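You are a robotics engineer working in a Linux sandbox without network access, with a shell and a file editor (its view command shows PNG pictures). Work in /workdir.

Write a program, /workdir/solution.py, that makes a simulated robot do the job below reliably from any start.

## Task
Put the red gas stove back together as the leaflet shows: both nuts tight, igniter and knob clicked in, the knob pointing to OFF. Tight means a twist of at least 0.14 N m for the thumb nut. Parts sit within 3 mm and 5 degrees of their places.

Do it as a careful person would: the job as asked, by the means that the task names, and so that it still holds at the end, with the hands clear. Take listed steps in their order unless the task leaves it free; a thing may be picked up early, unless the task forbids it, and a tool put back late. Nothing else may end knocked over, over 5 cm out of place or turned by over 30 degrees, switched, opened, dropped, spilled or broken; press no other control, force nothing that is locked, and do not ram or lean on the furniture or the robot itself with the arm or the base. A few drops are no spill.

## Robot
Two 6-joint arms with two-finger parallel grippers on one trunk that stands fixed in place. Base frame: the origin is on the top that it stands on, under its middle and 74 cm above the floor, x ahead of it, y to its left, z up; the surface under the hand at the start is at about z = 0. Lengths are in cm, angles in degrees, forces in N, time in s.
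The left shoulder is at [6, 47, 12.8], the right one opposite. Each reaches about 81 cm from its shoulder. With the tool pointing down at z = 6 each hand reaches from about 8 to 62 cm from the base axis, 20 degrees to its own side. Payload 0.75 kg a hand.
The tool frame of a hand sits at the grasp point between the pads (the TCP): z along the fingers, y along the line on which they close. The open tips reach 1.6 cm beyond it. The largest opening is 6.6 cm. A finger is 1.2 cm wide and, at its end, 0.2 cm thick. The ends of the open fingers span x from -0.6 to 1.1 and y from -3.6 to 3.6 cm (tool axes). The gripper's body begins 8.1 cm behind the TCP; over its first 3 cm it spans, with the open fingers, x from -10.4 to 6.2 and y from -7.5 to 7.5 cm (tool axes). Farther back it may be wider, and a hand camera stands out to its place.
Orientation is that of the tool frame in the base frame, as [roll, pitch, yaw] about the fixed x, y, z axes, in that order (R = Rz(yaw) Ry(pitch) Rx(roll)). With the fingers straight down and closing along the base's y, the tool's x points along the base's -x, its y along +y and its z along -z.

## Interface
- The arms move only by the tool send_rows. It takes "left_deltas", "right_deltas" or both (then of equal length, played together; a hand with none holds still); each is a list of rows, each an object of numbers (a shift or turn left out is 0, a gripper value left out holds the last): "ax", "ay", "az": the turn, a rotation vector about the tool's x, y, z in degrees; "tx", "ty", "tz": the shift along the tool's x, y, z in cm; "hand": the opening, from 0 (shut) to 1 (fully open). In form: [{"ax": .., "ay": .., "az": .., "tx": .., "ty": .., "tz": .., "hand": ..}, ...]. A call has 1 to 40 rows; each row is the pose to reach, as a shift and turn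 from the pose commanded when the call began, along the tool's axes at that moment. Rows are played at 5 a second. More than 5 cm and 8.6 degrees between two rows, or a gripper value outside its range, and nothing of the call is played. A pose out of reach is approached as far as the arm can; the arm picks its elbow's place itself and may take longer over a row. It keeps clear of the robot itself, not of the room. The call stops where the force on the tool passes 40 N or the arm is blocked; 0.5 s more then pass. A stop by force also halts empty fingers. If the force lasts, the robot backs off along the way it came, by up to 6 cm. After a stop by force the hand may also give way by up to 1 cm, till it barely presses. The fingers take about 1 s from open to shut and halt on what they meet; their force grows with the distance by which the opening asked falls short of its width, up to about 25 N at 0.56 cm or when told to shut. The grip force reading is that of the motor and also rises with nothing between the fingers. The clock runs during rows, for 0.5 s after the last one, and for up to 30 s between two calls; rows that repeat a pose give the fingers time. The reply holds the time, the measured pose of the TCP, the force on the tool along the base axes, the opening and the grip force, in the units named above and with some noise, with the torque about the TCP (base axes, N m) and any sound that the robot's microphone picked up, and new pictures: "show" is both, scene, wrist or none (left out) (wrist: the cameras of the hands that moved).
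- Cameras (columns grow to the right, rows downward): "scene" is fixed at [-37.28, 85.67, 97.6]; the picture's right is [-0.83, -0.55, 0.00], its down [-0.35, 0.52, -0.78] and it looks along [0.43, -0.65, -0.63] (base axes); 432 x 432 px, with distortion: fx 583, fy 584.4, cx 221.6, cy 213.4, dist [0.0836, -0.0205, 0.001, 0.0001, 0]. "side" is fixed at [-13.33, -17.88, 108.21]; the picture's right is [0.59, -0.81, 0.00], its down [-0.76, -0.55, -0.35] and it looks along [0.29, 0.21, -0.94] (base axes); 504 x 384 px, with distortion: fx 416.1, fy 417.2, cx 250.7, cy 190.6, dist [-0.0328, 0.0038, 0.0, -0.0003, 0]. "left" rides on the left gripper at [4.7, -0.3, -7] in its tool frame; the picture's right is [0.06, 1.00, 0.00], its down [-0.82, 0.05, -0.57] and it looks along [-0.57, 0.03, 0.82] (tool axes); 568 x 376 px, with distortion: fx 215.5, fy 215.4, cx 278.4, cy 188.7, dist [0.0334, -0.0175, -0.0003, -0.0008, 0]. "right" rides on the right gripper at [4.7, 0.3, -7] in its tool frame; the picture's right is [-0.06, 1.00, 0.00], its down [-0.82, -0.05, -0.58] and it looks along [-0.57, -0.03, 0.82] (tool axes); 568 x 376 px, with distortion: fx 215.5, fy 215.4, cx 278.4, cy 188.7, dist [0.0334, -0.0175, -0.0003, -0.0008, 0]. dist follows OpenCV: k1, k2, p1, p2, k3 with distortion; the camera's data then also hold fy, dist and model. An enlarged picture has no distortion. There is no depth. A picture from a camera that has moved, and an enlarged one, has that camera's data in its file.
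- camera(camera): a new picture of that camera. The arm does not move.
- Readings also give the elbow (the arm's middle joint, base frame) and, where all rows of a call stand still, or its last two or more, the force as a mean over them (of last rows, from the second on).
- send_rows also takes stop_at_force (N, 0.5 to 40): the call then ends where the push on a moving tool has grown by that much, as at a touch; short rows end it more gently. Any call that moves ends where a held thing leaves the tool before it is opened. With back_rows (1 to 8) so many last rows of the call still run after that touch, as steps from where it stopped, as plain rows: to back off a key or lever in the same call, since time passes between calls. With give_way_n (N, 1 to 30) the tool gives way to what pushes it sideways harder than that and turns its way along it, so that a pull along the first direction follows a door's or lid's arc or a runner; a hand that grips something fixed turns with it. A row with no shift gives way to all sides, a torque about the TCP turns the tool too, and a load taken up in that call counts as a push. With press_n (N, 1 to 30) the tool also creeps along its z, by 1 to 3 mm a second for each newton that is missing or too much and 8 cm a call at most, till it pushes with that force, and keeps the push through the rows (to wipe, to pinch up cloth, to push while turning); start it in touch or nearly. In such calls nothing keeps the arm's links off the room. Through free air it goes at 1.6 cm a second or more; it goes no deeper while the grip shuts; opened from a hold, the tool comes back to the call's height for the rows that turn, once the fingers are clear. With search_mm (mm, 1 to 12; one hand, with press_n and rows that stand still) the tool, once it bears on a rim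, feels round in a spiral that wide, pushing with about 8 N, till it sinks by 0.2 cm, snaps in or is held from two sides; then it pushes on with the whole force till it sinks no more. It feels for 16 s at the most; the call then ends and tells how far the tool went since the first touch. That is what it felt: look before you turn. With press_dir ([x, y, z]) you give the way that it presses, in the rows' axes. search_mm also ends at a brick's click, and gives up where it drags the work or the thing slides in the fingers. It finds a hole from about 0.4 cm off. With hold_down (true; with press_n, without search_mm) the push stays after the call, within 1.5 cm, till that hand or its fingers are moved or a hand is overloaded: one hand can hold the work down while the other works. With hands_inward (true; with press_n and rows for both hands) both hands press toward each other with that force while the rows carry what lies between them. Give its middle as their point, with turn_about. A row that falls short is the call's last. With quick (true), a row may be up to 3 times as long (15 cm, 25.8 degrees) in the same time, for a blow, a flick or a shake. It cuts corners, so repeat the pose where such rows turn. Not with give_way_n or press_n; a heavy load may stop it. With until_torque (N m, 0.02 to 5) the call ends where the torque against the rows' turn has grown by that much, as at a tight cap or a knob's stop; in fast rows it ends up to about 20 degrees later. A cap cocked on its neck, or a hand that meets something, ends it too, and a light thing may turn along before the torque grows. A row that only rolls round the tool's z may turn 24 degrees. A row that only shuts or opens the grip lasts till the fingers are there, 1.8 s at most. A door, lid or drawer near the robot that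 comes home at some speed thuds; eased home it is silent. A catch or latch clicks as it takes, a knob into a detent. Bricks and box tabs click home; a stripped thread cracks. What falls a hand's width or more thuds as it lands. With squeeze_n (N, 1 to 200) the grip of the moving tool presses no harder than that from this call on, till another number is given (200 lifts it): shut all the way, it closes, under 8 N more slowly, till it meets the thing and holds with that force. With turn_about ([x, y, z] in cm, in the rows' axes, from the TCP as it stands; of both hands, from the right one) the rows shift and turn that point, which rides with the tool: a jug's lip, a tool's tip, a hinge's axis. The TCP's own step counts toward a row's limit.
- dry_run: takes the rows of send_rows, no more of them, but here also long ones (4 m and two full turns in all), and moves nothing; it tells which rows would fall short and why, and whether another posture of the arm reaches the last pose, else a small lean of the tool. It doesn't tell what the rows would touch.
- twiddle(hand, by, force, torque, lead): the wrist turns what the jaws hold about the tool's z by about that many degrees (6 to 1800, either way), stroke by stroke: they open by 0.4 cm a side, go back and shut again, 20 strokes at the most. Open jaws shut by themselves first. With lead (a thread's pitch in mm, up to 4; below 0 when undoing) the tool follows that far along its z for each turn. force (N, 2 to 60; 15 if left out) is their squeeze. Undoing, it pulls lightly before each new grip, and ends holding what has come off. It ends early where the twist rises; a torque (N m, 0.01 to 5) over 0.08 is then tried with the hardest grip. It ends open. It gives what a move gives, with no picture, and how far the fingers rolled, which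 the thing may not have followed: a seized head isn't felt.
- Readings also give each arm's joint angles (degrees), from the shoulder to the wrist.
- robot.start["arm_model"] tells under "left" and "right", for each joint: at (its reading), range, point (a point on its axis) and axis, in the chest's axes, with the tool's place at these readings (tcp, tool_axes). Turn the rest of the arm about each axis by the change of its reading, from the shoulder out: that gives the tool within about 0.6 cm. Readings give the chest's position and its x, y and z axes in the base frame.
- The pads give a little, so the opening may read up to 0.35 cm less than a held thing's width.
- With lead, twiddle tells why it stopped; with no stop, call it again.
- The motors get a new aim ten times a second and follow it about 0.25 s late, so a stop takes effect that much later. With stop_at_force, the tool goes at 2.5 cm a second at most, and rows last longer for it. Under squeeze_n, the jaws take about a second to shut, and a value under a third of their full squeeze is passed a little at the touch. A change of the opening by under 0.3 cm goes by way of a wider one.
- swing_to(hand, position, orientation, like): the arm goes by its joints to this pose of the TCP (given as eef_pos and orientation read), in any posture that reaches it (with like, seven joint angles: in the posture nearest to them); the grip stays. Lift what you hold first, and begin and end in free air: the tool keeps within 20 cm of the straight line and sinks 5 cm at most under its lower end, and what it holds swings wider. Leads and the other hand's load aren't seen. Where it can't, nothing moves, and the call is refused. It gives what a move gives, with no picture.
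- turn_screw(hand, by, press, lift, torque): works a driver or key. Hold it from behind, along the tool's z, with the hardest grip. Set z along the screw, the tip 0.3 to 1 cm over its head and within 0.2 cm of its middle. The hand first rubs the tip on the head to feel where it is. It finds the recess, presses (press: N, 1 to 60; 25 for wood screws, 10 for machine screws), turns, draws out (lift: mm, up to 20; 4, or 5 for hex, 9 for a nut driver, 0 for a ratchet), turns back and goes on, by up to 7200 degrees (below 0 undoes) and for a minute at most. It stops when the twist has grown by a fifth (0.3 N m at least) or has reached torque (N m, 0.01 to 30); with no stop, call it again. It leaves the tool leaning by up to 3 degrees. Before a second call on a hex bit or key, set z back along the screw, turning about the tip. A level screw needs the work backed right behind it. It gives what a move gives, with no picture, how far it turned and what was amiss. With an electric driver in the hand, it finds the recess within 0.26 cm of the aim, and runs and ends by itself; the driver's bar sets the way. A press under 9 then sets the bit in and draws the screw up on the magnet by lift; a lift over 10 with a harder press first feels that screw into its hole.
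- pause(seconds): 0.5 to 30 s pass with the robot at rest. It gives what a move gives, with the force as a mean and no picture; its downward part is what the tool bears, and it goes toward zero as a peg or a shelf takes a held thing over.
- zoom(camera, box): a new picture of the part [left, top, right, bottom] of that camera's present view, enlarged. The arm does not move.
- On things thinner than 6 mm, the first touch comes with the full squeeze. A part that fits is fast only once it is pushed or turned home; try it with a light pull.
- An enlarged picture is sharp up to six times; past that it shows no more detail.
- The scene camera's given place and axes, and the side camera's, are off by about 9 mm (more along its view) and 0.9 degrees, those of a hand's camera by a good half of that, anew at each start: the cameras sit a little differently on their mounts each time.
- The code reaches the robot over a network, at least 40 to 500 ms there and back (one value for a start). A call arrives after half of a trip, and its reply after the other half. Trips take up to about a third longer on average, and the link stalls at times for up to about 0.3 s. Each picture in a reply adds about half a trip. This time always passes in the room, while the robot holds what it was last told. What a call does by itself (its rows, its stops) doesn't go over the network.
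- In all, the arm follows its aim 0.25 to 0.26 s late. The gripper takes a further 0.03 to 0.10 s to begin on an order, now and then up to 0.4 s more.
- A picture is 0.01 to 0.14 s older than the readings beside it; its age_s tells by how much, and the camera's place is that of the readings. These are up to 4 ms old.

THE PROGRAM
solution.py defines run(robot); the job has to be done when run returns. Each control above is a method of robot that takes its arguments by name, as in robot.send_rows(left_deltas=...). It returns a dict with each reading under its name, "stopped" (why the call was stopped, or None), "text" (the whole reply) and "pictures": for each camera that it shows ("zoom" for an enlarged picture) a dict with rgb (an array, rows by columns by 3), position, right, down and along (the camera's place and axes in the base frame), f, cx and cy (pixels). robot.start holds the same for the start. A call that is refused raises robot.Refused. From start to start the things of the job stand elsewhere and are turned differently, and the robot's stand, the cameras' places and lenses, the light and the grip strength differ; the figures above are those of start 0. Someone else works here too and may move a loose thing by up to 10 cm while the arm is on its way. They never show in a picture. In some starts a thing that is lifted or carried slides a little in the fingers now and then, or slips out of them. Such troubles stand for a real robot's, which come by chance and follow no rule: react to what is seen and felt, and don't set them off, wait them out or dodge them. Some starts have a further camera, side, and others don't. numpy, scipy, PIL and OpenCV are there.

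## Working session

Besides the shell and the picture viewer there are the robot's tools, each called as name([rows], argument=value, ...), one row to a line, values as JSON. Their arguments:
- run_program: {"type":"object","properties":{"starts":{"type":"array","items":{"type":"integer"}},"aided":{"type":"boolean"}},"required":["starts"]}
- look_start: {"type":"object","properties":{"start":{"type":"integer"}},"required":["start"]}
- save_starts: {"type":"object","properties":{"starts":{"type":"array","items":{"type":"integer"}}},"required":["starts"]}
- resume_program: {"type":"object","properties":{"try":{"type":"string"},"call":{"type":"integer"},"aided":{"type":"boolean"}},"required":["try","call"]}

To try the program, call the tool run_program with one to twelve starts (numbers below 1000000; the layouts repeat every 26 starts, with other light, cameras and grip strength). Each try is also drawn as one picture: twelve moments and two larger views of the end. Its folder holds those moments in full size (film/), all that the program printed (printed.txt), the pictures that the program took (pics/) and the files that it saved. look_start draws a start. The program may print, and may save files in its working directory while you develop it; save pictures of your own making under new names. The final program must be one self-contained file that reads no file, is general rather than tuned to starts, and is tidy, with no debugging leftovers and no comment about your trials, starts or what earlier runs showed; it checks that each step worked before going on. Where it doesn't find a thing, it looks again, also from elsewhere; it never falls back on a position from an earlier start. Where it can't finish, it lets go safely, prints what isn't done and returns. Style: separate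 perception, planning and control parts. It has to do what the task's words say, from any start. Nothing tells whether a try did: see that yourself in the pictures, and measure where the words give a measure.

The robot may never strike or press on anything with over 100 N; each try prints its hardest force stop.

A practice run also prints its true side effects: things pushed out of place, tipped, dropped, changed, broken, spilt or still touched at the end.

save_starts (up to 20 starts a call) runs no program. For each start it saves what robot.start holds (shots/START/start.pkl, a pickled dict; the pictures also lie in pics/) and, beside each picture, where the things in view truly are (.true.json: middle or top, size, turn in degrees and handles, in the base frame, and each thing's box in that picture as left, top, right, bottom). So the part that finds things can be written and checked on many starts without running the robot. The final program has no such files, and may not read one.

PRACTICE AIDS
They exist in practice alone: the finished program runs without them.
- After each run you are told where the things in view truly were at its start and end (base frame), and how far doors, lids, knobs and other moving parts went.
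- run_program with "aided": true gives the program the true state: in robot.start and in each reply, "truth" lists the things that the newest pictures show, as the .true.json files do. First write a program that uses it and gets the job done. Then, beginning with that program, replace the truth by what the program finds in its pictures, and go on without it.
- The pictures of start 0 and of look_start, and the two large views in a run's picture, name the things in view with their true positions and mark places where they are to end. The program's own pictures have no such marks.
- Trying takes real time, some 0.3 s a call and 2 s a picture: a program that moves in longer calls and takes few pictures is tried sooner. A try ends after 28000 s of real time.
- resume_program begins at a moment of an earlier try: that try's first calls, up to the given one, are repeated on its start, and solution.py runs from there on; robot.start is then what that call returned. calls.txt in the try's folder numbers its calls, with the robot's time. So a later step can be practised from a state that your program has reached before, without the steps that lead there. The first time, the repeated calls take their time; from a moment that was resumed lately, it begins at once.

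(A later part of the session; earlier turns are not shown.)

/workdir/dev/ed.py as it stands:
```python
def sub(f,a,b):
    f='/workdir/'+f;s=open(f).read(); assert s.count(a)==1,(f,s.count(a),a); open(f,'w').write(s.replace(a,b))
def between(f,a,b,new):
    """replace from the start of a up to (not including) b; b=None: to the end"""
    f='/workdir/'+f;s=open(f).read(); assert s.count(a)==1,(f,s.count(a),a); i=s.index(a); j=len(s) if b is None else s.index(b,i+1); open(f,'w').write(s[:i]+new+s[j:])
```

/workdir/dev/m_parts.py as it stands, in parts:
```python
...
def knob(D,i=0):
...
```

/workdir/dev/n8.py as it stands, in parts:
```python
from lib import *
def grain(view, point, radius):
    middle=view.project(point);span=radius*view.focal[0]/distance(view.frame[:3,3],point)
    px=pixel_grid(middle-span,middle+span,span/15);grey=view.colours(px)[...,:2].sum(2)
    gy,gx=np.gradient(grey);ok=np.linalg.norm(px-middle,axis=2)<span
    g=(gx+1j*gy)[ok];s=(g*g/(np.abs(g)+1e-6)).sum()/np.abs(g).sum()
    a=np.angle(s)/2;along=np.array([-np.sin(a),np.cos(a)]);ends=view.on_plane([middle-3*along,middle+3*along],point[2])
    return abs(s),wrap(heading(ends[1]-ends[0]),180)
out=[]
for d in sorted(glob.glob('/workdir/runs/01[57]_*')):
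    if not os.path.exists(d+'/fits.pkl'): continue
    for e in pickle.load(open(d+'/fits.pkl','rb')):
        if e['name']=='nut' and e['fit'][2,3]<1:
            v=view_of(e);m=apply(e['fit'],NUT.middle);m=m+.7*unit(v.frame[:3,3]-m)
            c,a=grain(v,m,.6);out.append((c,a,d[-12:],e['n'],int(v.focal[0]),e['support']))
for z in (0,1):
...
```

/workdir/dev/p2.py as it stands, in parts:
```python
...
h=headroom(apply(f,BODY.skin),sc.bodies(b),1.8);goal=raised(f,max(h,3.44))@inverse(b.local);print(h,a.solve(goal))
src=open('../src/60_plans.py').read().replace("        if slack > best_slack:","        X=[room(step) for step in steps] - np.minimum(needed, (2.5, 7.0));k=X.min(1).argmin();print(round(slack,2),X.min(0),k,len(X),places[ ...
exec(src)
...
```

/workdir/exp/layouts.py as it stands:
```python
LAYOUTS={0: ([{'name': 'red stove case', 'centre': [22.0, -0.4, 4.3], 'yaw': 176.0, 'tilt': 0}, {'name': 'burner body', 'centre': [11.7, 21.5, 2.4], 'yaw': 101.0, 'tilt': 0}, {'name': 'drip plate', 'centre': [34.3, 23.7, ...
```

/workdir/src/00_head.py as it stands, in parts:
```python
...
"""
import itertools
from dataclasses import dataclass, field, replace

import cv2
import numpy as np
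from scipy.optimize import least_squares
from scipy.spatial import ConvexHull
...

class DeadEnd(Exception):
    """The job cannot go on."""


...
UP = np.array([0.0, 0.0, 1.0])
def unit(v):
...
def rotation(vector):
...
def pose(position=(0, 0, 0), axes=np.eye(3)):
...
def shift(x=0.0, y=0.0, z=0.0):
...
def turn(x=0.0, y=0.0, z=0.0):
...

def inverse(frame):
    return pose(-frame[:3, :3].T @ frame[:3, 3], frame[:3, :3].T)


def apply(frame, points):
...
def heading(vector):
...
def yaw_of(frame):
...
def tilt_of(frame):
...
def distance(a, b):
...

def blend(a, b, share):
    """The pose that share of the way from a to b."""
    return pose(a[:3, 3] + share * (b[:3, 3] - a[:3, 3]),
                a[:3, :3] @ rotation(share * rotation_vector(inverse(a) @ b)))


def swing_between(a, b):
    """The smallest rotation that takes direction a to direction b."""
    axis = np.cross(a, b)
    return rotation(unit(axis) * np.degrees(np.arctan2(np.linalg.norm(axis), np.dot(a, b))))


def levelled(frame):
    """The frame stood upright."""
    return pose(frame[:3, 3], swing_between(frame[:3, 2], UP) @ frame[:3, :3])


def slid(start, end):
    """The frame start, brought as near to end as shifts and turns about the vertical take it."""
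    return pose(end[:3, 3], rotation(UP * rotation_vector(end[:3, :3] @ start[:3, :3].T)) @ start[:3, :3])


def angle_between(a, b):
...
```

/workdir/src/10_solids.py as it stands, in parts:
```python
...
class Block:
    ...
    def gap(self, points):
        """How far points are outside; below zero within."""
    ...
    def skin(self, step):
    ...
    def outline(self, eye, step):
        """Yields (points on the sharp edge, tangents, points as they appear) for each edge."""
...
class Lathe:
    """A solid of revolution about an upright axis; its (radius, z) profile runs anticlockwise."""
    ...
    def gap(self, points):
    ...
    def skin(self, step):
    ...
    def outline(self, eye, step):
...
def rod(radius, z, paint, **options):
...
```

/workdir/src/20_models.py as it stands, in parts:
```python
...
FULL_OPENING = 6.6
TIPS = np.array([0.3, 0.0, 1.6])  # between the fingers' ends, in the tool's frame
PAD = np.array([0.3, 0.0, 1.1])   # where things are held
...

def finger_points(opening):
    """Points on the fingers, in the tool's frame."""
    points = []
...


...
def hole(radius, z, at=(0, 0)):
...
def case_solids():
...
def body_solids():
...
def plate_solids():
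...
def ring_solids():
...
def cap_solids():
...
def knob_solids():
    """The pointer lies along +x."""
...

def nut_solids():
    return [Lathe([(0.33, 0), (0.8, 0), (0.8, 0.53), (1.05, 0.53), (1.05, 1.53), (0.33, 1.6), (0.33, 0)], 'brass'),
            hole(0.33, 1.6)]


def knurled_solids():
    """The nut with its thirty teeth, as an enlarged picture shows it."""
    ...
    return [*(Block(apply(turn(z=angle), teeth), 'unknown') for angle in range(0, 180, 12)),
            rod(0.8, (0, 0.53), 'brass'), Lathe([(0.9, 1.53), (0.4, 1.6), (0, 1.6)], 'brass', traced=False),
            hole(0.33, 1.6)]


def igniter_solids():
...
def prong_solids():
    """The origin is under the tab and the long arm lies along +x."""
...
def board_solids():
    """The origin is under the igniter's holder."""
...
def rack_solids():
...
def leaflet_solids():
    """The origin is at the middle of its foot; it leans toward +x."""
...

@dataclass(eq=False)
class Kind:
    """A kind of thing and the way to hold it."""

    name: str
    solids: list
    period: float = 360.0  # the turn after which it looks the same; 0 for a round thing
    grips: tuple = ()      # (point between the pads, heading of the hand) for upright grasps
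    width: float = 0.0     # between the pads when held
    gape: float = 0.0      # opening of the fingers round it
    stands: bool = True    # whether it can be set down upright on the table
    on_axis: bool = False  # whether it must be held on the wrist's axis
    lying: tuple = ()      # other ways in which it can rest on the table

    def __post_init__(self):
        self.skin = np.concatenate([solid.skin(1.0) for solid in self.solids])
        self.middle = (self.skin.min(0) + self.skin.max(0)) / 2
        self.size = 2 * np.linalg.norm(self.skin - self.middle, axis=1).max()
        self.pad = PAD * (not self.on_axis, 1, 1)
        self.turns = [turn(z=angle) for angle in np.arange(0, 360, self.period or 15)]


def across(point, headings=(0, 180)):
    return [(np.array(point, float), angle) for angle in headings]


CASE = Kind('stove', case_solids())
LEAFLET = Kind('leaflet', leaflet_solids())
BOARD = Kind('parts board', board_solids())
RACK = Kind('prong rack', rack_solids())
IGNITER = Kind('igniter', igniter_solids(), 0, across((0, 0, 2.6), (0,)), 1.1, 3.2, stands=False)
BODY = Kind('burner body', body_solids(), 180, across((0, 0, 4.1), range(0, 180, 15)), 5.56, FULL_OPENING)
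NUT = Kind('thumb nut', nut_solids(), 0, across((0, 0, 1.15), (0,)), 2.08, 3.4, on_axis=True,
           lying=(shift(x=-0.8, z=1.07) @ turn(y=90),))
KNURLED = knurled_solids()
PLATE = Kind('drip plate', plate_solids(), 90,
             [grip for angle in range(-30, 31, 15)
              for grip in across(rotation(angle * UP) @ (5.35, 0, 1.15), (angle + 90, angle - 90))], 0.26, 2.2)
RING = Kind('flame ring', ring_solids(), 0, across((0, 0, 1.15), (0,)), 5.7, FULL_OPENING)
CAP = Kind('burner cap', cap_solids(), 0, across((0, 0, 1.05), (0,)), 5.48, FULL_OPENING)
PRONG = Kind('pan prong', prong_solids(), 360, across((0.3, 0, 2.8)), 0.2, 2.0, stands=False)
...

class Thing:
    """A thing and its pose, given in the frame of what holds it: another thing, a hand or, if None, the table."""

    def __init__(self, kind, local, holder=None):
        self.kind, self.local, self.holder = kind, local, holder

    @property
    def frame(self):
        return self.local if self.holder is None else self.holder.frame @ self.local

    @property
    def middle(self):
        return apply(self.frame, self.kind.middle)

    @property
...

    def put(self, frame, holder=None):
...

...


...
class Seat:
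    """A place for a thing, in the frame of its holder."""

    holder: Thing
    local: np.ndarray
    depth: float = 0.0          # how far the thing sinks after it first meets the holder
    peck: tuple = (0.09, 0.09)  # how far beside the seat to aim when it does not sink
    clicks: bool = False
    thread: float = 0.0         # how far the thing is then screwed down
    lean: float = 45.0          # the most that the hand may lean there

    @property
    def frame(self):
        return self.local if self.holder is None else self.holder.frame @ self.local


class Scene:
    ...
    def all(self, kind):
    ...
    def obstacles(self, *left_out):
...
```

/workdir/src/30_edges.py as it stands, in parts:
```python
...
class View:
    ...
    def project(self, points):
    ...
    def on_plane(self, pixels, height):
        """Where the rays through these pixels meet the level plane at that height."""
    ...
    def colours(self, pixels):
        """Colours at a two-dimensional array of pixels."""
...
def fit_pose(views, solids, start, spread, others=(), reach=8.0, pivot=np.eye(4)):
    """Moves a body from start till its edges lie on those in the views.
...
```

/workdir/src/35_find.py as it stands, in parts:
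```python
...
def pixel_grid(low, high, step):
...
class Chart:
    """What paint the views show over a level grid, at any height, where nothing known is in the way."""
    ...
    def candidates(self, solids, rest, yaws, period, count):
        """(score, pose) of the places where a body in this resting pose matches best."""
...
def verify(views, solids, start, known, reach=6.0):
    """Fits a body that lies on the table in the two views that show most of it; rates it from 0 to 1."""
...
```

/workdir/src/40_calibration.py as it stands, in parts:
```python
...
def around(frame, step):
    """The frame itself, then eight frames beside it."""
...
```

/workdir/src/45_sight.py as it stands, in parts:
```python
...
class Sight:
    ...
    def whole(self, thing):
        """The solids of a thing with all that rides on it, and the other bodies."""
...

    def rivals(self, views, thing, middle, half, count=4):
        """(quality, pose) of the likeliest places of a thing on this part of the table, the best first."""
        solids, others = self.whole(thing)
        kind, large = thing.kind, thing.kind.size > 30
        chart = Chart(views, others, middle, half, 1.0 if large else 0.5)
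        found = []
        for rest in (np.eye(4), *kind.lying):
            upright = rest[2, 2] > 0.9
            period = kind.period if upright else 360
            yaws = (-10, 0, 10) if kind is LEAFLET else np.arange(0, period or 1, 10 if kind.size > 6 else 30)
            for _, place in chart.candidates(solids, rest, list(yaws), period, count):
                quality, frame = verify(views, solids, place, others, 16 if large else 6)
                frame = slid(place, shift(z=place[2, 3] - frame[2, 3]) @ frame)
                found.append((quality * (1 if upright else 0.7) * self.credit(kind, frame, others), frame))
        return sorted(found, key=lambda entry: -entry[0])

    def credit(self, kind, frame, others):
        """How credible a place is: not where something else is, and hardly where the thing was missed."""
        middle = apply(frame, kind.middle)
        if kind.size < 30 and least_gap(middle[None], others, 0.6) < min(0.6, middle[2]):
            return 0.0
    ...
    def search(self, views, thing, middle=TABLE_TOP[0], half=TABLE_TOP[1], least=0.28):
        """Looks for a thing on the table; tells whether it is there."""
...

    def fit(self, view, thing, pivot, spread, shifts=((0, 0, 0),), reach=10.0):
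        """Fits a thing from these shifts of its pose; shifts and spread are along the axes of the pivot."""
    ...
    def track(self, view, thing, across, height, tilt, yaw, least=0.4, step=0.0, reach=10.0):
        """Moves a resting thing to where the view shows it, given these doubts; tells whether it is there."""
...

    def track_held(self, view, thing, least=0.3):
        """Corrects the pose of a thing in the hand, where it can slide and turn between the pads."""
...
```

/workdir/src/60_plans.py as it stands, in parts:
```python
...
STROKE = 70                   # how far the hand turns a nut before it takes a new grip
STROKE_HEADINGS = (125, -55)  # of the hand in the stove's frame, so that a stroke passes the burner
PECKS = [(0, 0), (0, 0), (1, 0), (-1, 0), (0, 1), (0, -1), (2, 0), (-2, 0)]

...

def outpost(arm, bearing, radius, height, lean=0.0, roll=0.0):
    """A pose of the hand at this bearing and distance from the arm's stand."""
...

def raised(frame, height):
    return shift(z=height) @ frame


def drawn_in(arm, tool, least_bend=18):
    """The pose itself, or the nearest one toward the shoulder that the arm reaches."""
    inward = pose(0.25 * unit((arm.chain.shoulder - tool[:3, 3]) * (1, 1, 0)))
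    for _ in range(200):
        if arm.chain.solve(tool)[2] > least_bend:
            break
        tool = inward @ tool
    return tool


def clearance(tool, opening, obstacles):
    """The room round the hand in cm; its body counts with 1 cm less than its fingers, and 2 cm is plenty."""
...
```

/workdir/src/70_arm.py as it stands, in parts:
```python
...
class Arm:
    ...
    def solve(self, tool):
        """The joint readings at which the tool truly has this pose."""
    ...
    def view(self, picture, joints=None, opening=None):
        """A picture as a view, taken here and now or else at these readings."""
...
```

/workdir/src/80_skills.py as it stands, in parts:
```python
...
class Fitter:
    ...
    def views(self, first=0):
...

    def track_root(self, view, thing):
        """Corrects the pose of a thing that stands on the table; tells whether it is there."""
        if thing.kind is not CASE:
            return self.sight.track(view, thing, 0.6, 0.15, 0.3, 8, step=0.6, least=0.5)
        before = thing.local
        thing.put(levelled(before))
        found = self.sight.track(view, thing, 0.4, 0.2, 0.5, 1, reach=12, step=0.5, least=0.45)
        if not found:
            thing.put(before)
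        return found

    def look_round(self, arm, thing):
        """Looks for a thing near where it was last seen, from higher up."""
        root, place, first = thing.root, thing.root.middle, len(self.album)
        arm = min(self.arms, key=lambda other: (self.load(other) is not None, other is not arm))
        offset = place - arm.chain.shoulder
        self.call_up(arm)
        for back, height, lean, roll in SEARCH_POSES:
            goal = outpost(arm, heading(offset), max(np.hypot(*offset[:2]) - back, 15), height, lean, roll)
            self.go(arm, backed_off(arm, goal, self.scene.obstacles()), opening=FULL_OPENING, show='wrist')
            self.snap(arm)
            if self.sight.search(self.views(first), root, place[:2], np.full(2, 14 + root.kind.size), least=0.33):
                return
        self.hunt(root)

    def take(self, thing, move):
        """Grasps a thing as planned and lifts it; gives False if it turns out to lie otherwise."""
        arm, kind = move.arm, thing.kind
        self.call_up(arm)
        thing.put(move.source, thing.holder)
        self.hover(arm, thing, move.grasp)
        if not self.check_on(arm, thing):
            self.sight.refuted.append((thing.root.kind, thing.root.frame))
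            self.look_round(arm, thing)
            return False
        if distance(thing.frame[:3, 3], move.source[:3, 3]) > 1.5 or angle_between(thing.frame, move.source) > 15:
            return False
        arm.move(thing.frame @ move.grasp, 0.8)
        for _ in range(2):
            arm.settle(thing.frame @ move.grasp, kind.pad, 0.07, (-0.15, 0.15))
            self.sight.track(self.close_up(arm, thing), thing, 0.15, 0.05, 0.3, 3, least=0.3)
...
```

```bash
cd /workdir && cp -r src src_ctx6 && cd dev && cat > e1.py <<'EOF'
from ed import *
f='src/00_head.py'
sub(f,"import itertools\nfrom dataclasses import dataclass, field, replace\n","import itertools\nfrom contextlib import suppress\nfrom dataclasses import dataclass, field, replace\nfrom functools import lru_cache\nfrom operator import itemgetter\n")
sub(f,'class DeadEnd(Exception):','class Bump(Trouble):\n    """A motion ended because the hand met something."""\n\n\nclass DeadEnd(Exception):')
sub(f,'def inverse(frame):','''def raised(frame, height):
    return shift(z=height) @ frame


def swung(frame, point, vector):
    """The frame turned about a point by a rotation vector."""
    return pose(point, rotation(vector)) @ pose(-point) @ frame


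def hand_pose(position, azimuth=0.0, lean=0.0):
    """The tool pointing down, its camera looking along azimuth; a lean points the fingers that way too."""
    return pose(position) @ turn(z=azimuth) @ turn(y=180 - lean)


def inverse(frame):''')
between(f,'def swing_between(a, b):','def slid(','''def levelled(frame):
    """The frame stood upright."""
    return swung(frame, frame[:3, 3], unit(np.cross(frame[:3, 2], UP)) * tilt_of(frame))


''')
sub(f,'def blend(a, b, share):','''def level_distance(a, b):
    return float(np.hypot(a[0] - b[0], a[1] - b[1]))


def blend(a, b, share):''')

f='src/20_models.py'
sub(f,"def finger_points(opening):","@lru_cache\ndef finger_points(opening):")
between(f,'def nut_solids():','def knurled_solids','''def nut_solids():
    return [Lathe([(0.33, 0), (0.73, 0), (0.73, 0.35), (1.06, 0.6), (1.06, 1.52), (0.33, 1.6), (0.33, 0)], 'brass'),
            hole(0.33, 1.6), Lathe([(0, -0.01), (0.33, -0.01)], 'unknown')]


''')
sub(f,"            rod(0.8, (0, 0.53), 'brass'), Lathe([(0.9, 1.53), (0.4, 1.6), (0, 1.6)], 'brass', traced=False),\n            hole(0.33, 1.6)]","            rod(0.73, (0, 0.53), 'brass'), Lathe([(0.9, 1.53), (0.4, 1.6), (0, 1.6)], 'brass', traced=False),\n            *nut_solids()[1:]]")
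between(f,'@dataclass(eq=False)\nclass Kind:','class Thing:','''@dataclass
class Grip:
    """A way to hold a thing."""

    tool: np.ndarray  # in the thing's frame
    pad: np.ndarray   # the point of the tool that is at the thing
    width: float      # between the pads when they hold it
    gape: float       # opening of the fingers round it


def grips(point, width, gape, headings=(0, 180), leans=range(-40, 41, 8), pad=PAD):
    """The grips across a point of a thing, with the hand at these headings and leans."""
    return [Grip(hand_pose(point, azimuth, lean) @ pose(np.negative(pad)), np.array(pad), width, gape)
            for azimuth in headings for lean in leans]


@dataclass(eq=False)
class Kind:
    """A kind of thing, the ways to hold it and the ways in which it rests on the table."""

    name: str
    solids: list
    period: float = 360.0  # the turn after which it looks the same; 0 for a round thing
    grips: list = ()
    stands: bool = True    # whether it stays upright on the table
    lying: tuple = ()      # its poses when it has fallen over
    slack: float = 0.0     # from what tilt it drops back into such a pose

    def __post_init__(self):
        self.skin = np.concatenate([solid.skin(1.0) for solid in self.solids])
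        self.middle = (self.skin.min(0) + self.skin.max(0)) / 2
        self.size = 2 * np.linalg.norm(self.skin - self.middle, axis=1).max()
        self.turns = [turn(z=angle) for angle in np.arange(0, 360, self.period or 15)]
        self.rests = [np.eye(4)] * self.stands + list(self.lying)


CASE = Kind('stove', case_solids())
LEAFLET = Kind('leaflet', leaflet_solids())
BOARD = Kind('parts board', board_solids())
RACK = Kind('prong rack', rack_solids())
IGNITER = Kind('igniter', igniter_solids(), 0, grips((0, 0, 2.35), 1.1, 3.2, (0,), range(-64, 65, 8), (0.3, 0, 1.35)),
               stands=False, lying=(shift(x=-2.6, z=0.6) @ turn(y=90),))
BODY = Kind('burner body', body_solids(), 180, grips((0, 0, 4.1), 5.56, FULL_OPENING, range(0, 180, 15)))
NUT = Kind('thumb nut', nut_solids(), 0, grips((0, 0, 1.0), 2.08, 3.4, (0,), range(-176, 181, 8), (0, 0, 1.1)),
           lying=(shift(x=-0.8, z=1.06) @ turn(y=90),), slack=20)
NUT_ON_ITS_HEAD = shift(z=1.6) @ turn(y=180)
KNURLED = knurled_solids()
PLATE = Kind('drip plate', plate_solids(), 90,
             [grip for angle in range(-30, 31, 15)
              for grip in grips(rotation(angle * UP) @ (5.35, 0, 1.15), 0.26, 2.2, (angle + 90, angle - 90))])
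RING = Kind('flame ring', ring_solids(), 0, grips((0, 0, 1.15), 5.7, FULL_OPENING, (0,)))
CAP = Kind('burner cap', cap_solids(), 0, grips((0, 0, 1.05), 5.48, FULL_OPENING, (0,)))
PRONG = Kind('pan prong', prong_solids(), 360,
             grips((0.3, 0, 2.8), 0.2, 2.0)
             + [grip for side in (-1, 1) for lean in (-50, -45, -40, 40, 45, 50)
                for grip in grips((0, side * (0.5 * np.cos(np.radians(lean)) - 0.08), 1.15), 2.12, 3.0,
                                  (-90 * side * np.sign(lean),), (lean,), TIPS)],
             stands=False, lying=tuple(shift(-2, side * 2.15, 0.15) @ turn(x=side * 90) for side in (-1, 1)))
KNOB = Kind('stove knob', knob_solids(), 360, grips((0, 0, 2.0), 1.05, 3.0))


''')
sub(f,"        self.kind, self.local, self.holder = kind, local, holder\n","        self.kind, self.local, self.holder = kind, local, holder\n        self.grip = None  # how it is or was last held\n        self.home = None  # the seat in which it last rested well\n")
between(f,'    holder: Thing\n    local','    @property\n    def frame(self):\n        return self.local if self.holder is None else self.holder.frame @ self.local\n\n\nclass Scene','''    holder: Thing
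    local: np.ndarray
    depth: float = 0.0          # how far the thing sinks after it first meets the holder
    peck: tuple = (0.09, 0.09)  # how far beside the seat to aim when it does not sink
    play: float = 5.5           # how far it may be askew there
    drop: float = 0.0           # how far below the seat it ends, by its weight or by being screwed down
    clicks: bool = False
    screws: bool = False

''')

f='src/35_find.py'
s=open('/workdir/'+f).read().rstrip('\n')+'''


def grain(view, point, radius):
    """How parallel the lines round a point are, from 0 to 1, and their heading if they are level."""
    middle, span = view.project(point), radius * view.focal[0] / distance(view.frame[:3, 3], point)
    pixels = pixel_grid(middle - span, middle + span, span / 15)
    down, right = np.gradient(view.colours(pixels)[..., :2].sum(2))
    slopes = (right + 1j * down)[np.linalg.norm(pixels - middle, axis=2) < span]
    mean = (np.abs(slopes) * np.exp(2j * np.angle(slopes))).sum() / (np.abs(slopes).sum() + 1e-6)
    along = np.array([-np.sin(np.angle(mean) / 2), np.cos(np.angle(mean) / 2)])
    first, last = view.on_plane([middle - along, middle + along], point[2])
    return abs(mean), heading(last - first)
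'''
open('/workdir/'+f,'w').write(s)

f='src/45_sight.py'
between(f,'    def rivals(self','    def credit(','''    def rivals(self, views, thing, middle, half, count=4):
        """(quality, pose) of the likeliest places of a thing on this part of the table, the best first."""
        solids, others = self.whole(thing)
        kind, large = thing.kind, thing.kind.size > 30
        chart = Chart(views, others, middle, half, 1.0 if large else 0.5)
        found = []
        for rest in kind.rests:
            upright = tilt_of(rest) < 1
            period = kind.period if upright else 360
            yaws = np.arange(0, period or 1, 10 if kind.size > 5 else 30)
            if large and thing in self.scene.things or kind is LEAFLET:
                yaws = yaw_of(thing.frame) + np.arange(-10, 11, 10) * (1 if kind is LEAFLET else 1.5)
            for _, place in chart.candidates(solids, rest, list(yaws), period, count):
                quality, frame = verify(views, solids, place, others, 16 if large else 6)
                frame = slid(place, raised(frame, place[2, 3] - frame[2, 3]))
                likelihood = 0.7 if kind.stands and not upright else 1.0
                found.append((quality * likelihood * self.credit(kind, frame, others), frame))
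        return sorted(found, key=itemgetter(0), reverse=True)

''')
sub(f,'''    def fit(self, view, thing, pivot''','''    def relocate(self, views, thing, middle, half):
        """Looks for a thing in its holder and on the table; gives what is still missing, it or its holder, or None."""
        missing = thing.root
        if (thing is not missing or missing.kind is CASE) and self.track_root(views[-1], missing):
            if thing is missing or self.track_rider(views[-1], thing):
                return None
            missing = thing
        return None if self.search(views, missing, middle, np.full(2, half + missing.kind.size), 0.33) else missing

    def fit(self, view, thing, pivot''')
between(f,'    def track_held(self',None,'''    def track_root(self, view, thing):
        """Corrects the pose of a thing that is on the table; tells whether it is there."""
        if thing.kind is not CASE:
            return self.track(view, thing, 0.6, 0.15, 0.3, 8, step=0.6, least=0.38 if thing.kind is NUT else 0.5)
        before = thing.local
        thing.put(levelled(before))
        found = self.track(view, thing, 0.4, 0.2, 0.5, 1, reach=12, step=0.5, least=0.45)
        if not found:
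            thing.put(before)
        return found

    def track_rider(self, view, thing):
        """Corrects the pose of a thing that rests on another; tells whether it is there."""
        return self.track(view, thing, 0.1, 0.1, 0.3, 2, reach=4) or self.track_astray(view, thing)

    def track_astray(self, view, thing):
        """Looks for a thing that may have come to rest beside or askew in its seat; tells whether it is there."""
        shifts = [raised(frame, height)[:3, 3] for height in (0.2, 1.0) for frame in around(np.eye(4), 0.7)]
        fit = self.fit(view, thing, pose(thing.middle), (0.5, 0.5, 0.4, 8, 8, 8), shifts, view.focal[0] / 25)
        if fit.support < 0.5 or fit.points < 12:
            return False
        thing.put(fit.frame, thing.holder)
        return True

    def track_held(self, view, thing):
        """Corrects the pose of a thing in the hand, where it can slide and turn between the pads."""
        pivot = thing.holder.frame @ pose(thing.grip.pad)
        fit = self.fit(view, thing, pivot, (0.1, 0.06, 0.1, 1.0, 2.0, 2.0))
        for step, pitch, reach in ((0.3, 8, 16), (0.6, 15, 30)):
            if fit.support < 0.5:
                shifts = [(x * step, 0, z * step) for x in (0, -1, 1) for z in (0, 1.4, -1)]
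                wide = self.fit(view, thing, pivot, (step, 0.06, step, 1.5, pitch, 2.0), shifts, reach)
                fit = wide if wide.support > fit.support + 0.08 else fit
        if fit.support >= 0.3:
            thing.put(fit.frame, thing.holder)
        return fit.support >= 0.3

    def misfit(self, view, thing):
        """How far, across the line of sight, and by how many degrees a resting thing is seen to be from its pose."""
        fit = self.fit(view, thing, pose(thing.middle), (0.25, 0.25, 0.25, 3, 3, 3), reach=view.focal[0] / 40 + 4)
        if fit.support < 0.4:
            return np.inf, np.inf
        sightline = unit(thing.middle - view.frame[:3, 3])
        off = np.linalg.norm(np.cross(apply(fit.frame, thing.kind.middle) - thing.middle, sightline))
        return off, angle_between(fit.frame, thing.frame)

    def read_pointer(self, view, knob):
        """Turns the knob's pose by half a turn if its white mark is at the other end."""
        marks = [[(end * x, 0, 2.8) for x in np.linspace(0.5, 1.3, 9)] for end in (1, -1)]
        ahead, behind = view.colours(view.project(apply(knob.frame, marks))).mean((1, 2))
        if behind > ahead:
            knob.local = knob.local @ turn(z=180)

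    def read_nut(self, views, nut):
        """Tells how a nut rests on the table: on its side by its parallel ribs, and which way round by its outline."""
        eye, others = views[-1].frame[:3, 3], self.scene.obstacles(nut)
        parallel, yaw = grain(views[-1], nut.middle + 0.7 * unit(eye - nut.middle), 0.6)
        rests = [turn(z=yaw + end) @ NUT.lying[0] for end in (0, 180)] if parallel > 0.45 else [np.eye(4), NUT_ON_ITS_HEAD]
        rated = []
        for rest in rests:
            rest = min((rest @ spin for spin in NUT.turns), key=lambda frame: angle_between(frame, nut.frame))
            middle = apply(rest, NUT.middle)
            place = views[-1].on_plane(views[-1].project(nut.middle), middle[2])
            start = pose(place - middle) @ rest
            fits = [fit_pose([view], NUT.solids, start, (0.3, 0.3, 0.1, 0.5, 0.5, 2), others, view.focal[0] / 40,
                             inverse(start) @ pose(place)) for view in views]
            as_thought = angle_between(start, nut.frame) < 30
            rated.append((np.mean([fit.support for fit in fits]) + 0.05 * as_thought, slid(start, fits[-1].frame)))
        support, frame = max(rated, key=itemgetter(0))
        if support > 0.4:
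            nut.put(frame)
        return support > 0.4
''')
EOF
python3 e1.py; cd ..; python3 - <<'EOF'
import re
s=open('/workdir/src/45_sight.py').read()
s=s.replace("""            if large and thing in self.scene.things or kind is LEAFLET:
                yaws = yaw_of(thing.frame) + np.arange(-10, 11, 10) * (1 if kind is LEAFLET else 1.5)
""","""            if kind is LEAFLET:
                yaws = (-10, 0, 10)
            elif kind is CASE and thing in self.scene.things:
                yaws = yaw_of(thing.frame) + np.arange(-40, 41, 10)
""")
open('/workdir/src/45_sight.py','w').write(s)
EOF
```

```text
(no output)
```

```bash
cd /workdir/dev && cat > e2.py <<'EOF'
from ed import *
f='src/20_models.py'
between(f,'    tool: np.ndarray  # in the thing','@dataclass(eq=False)','''    tool: np.ndarray    # in the thing's frame
    pad: np.ndarray     # the point of the tool that is at the thing
    width: float        # between the pads when they hold it
    gape: float         # opening of the fingers round it
    short: float = 0.0  # how far above its seat the thing has to be let go


def grips(point, width, gape, headings=(0, 180), leans=range(-40, 41, 8), pad=PAD):
    """The grips across a point of a thing, with the hand at these headings and leans."""
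    return [Grip(hand_pose(point, azimuth, lean) @ pose(np.negative(pad)), np.array(pad), width, gape)
            for azimuth in headings for lean in leans]


def tab_grips():
    """The grips on a prong that lies flat: the corners of the leaning fingers pinch the edges of its tab."""
    found = []
    for side, lean in itertools.product((-1, 1), (-50, -45, -40, 40, 45, 50)):
        tips = (0, side * (0.5 * np.cos(np.radians(lean)) - 0.08), 1.15)
        found.append(Grip(hand_pose(tips, -90 * side * np.sign(lean), lean) @ pose(-TIPS), TIPS, 2.12, 3.0, 0.5))
    return found


''')
between(f,"PRONG = Kind(","KNOB = Kind(","""PRONG = Kind('pan prong', prong_solids(), 360, grips((0.3, 0, 2.8), 0.2, 2.0) + tab_grips(), stands=False,
             lying=tuple(shift(-2, side * 2.15, 0.15) @ turn(x=side * 90) for side in (-1, 1)))
""")
sub(f,'''    drop: float = 0.0           # how far below the seat it ends, by its weight or by being screwed down
    clicks: bool = False
    screws: bool = False
''','''    thread: float = 0.0         # how far it is then screwed down
    clicks: bool = False
''')

f='src/60_plans.py'
between(f,'def hand_pose(','def outpost(','')
between(f,'def raised(','def drawn_in(','')
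sub(f,"PECKS = [","NO_WAY = 50.0                 # costs from here on stand for what cannot be done\nDETOUR = 6.0                  # the cost of a stop on the way\nPECKS = [")
between(f,'@dataclass\nclass Move:',None,'''@dataclass
class Move:
    """One arm takes a thing, seen as source, in this grip and brings it to the seat."""

    arm: object
    grip: Grip
    source: np.ndarray
    seat: Seat
    cost: float = 0.0


def slant(tool):
    """A cost for how far the hand leans, which it does best round the line on which it closes."""
    lean = 180 - tilt_of(tool)
    return (lean / 21) ** 2 + (tool[2, 1] / 0.15) ** 2 + 0.15 * (tool[2, 0] > 0.05) + NO_WAY * (lean > 57)


def strain(arm, tool):
    """A cost for the hand's slant, and for how near to its limits the arm is at this pose and just above it."""
    joints = arm.chain.solve(tool)
    room = min(arm.chain.room(joints), arm.chain.room(arm.chain.solve(raised(tool, 2.5))))
    return (slant(tool) + max(14 - room, 0) ** 2 / 40 + NO_WAY * (room < 2)
            + (joints[5] / 200) ** 2 + (joints[3] / 100) ** 2)


def crowding(arm, tool, opening, obstacles):
    """A cost for how near the hand is to the obstacles, and to the arm's stand, from which the robot keeps off."""
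    room, fingers = clearance(tool, opening, obstacles), apply(tool, finger_points(opening))
    from_stand = np.linalg.norm((fingers[fingers[:, 2] < 11] - arm.chain.shoulder)[:, :2], axis=1).min(initial=99)
    return (0.2 / room if room > 0.05 else NO_WAY - 10 * room) + 2 * max(12.5 - from_stand, 0) ** 2


def best_turn(arm, options, grip, obstacles, limit=np.inf):
    """(cost, pose) of the best among these poses of a thing for the hand to be at it; no pose if all pass limit."""
    best = limit, None
    rated = [(strain(arm, option @ grip.tool), option) for option in options if slant(option @ grip.tool) < limit]
    for cost, option in sorted(rated, key=itemgetter(0)):
        if cost >= best[0]:
            break
        best = min(best, (cost + crowding(arm, option @ grip.tool, grip.gape, obstacles), option), key=itemgetter(0))
    return best


def tipped(kind, frame, grip):
    """A pose on the table, tipped as far as the thing drops back from if that makes the hand lean less."""
    tool = frame @ grip.tool
    angle = min(180 - tilt_of(tool) - 28, kind.slack)
    if angle <= 0 or abs(tool[2, 1]) > 0.2:
        return frame
    result = swung(frame, apply(frame, kind.middle), angle * unit(np.cross(UP, tool[:3, 2])))
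    return raised(result, apply(frame, kind.skin)[:, 2].min() - apply(result, kind.skin)[:, 2].min())


def best_seating(arm, kind, seat, grip, obstacles, limit=np.inf):
    """(cost, pose) of the best way to hold a thing in its seat; no pose if all pass limit."""
    if seat.thread:
        return best_screwing(arm, seat, grip, limit)
    options = [raised(seat.frame, grip.short) @ spin for spin in kind.turns]
    if seat.holder is None:
        options = [tipped(kind, option, grip) for option in options]
    return best_turn(arm, options, grip, obstacles, limit)


def best_screwing(arm, seat, grip, limit):
    """(cost, pose) of a nut from which the wrist can roll through a stroke; at full stretch it tilts a little."""
    best, foot = (limit, None), seat.frame[:3, 3]
    sideways = unit(np.cross(foot - arm.chain.shoulder, UP))
    for angle, tilt in itertools.product(STROKE_HEADINGS, (0, 2, 4, 6, 8)):
        option = swung(seat.frame @ turn(z=angle - yaw_of(grip.tool)), foot, tilt * sideways)
        cost = max(strain(arm, option @ grip.tool @ turn(z=roll)) for roll in (0, STROKE)) + (tilt / 4) ** 2
        best = min(best, (cost + NO_WAY * (tilt_of(grip.tool) < 175), option), key=itemgetter(0))
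    return best


def plan_move(arms, kind, source, seat, obstacles, limit=NO_WAY):
    """The best way for one of the arms to bring a thing from source to the seat, or None if all pass limit."""
    arms = [arm for arm in arms if all(level_distance(arm.chain.shoulder, end[:3, 3]) < 80 for end in (source, seat.frame))]
    sources, best = [source @ spin for spin in kind.turns], None
    rated = [(min(slant(frame @ grip.tool) for frame in sources), grip) for grip in kind.grips]
    for (least, grip), arm in itertools.product(sorted(rated, key=itemgetter(0)), arms):
        if least >= limit:
            break
        taking, taken = best_turn(arm, sources, grip, obstacles, limit)
        if taken is not None:
            seating, seated = best_seating(arm, kind, seat, grip, obstacles, limit - taking)
            if seated is not None:
                limit = taking + seating
                best = Move(arm, grip, taken, seat, limit)
    return best


def plan_route(arms, thing, seat, stops, obstacles):
    """The first move of the best route to the seat: straight there, or by a stop from which either arm takes it on."""
    best = plan_move(arms, thing.kind, thing.frame, seat, obstacles)
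    least = best.cost if best else NO_WAY
    for stop in stops if least > DETOUR else ():
        second = plan_move(arms, thing.kind, stop.frame, seat, obstacles, least - DETOUR)
        first = second and plan_move(arms, thing.kind, thing.frame, stop, obstacles, least - DETOUR - second.cost)
        if first:
            best, least = first, first.cost + second.cost + DETOUR
    return best


def free_places(scene, thing, arms, count):
    """Poses of free places on the table, some way apart, the handiest for all these arms first."""
    obstacles, rated, places = scene.obstacles(thing), [], []
    for place in itertools.product(np.arange(2, 54, 2.5), np.arange(-70, 71, 2.5)):
        reaches = [level_distance(arm.chain.shoulder, place) for arm in arms]
        if max(reaches) < 68 and min(reaches) > 22:
            column = [(*place, z) for z in (0.5, 2, 4, 8)]
            room = min(solid.gap(apply(inverse(frame), column)).min() for solids, frame in obstacles for solid in solids)
            room -= thing.kind.size / 2
            if room > 1.5 and abs(place[1]) + thing.kind.size / 2 < TABLE_HALF_WIDTH:
                rated.append((max(max(reaches) - 54, 0) + 8 / room + 0.02 * level_distance(thing.middle, place), place))
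    for _, place in sorted(rated):
        if all(distance(place, other) > 4.5 for other in places):
            places.append(place)
    return [shift(*place) for place in places[:count]]


def upright_stops(scene, thing, arms, spare_seats):
    """Yields the seats in which a thing can wait upright, those within reach of the nearest arm last."""
    yield from spare_seats
    if thing.kind.stands:
        places = free_places(scene, thing, arms, 6) + free_places(scene, thing, [nearest(arms, thing.frame)], 2)
        yield from (Seat(None, place) for place in places)


def lying_stops(scene, thing, arms):
    """Yields places where a thing can be laid on its side, turned in several ways."""
    for place in free_places(scene, thing, [nearest(arms, thing.frame)], 1):
        for yaw, rest in itertools.product(range(0, 360, 45), thing.kind.lying):
            yield Seat(None, place @ turn(z=yaw) @ rest)


def plan_step(scene, arms, thing, seat, spare_seats):
    """The next move toward the seat. A fallen thing that cannot get there by one stop is first stood up."""
    obstacles = scene.obstacles(thing)
    move = plan_route(arms, thing, seat, upright_stops(scene, thing, arms, spare_seats), obstacles)
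    if move is None and tilt_of(thing.frame) > 45:
        for stop in reversed([seat, *upright_stops(scene, thing, arms, spare_seats)]):
            move = move or plan_route(arms, thing, stop, lying_stops(scene, thing, arms), obstacles)
    return move


def nearest(arms, frame):
    return min(arms, key=lambda arm: distance(arm.chain.shoulder, frame[:3, 3]))


def best_pairing(scene, arms, things, seats):
    """(thing, seat) pairs such that as few things as possible need a stop on their way."""
    def cost(thing, seat):
        move = plan_move(arms, thing.kind, thing.frame, seat, scene.obstacles(thing), 2 * DETOUR)
        return move.cost if move else 2 * DETOUR

    pairings = [list(zip(order, seats)) for order in itertools.permutations(things)]
    return min(pairings, key=lambda pairs: sum(cost(*pair) for pair in pairs))
''')
EOF
python3 e2.py; cat > t3.py <<'EOF'
from lib import *
P=np.array([t['centre'][:2] for s in range(26) for t in LAYOUTS[s][0] if 'leaflet' not in t['name']]);print(P.min(0),P.max(0))
print([ (t['centre'],t['yaw']) for s in range(0,26,4) for t in LAYOUTS[s][0] if 'leaflet' in t['name']])
print(LAYOUTS[0][1:])
EOF
python3 t3.py | cut -c1-900
```

```text
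[ -7.5 -56.5] [60.6 61.6]
[([57.6, 0.4, 13.3], -90.0), ([61.9, 4.3, 13.3], -90.0), ([62.9, -5.0, 13.3], -90.0), ([62.9, 10.0, 13.3], -90.0), ([60.3, -12.4, 13.3], -88.0), ([60.9, 13.0, 13.3], -91.0)]
([29.04, 1.07, 24.42, 33.08, -25.63, 28.63],)
```

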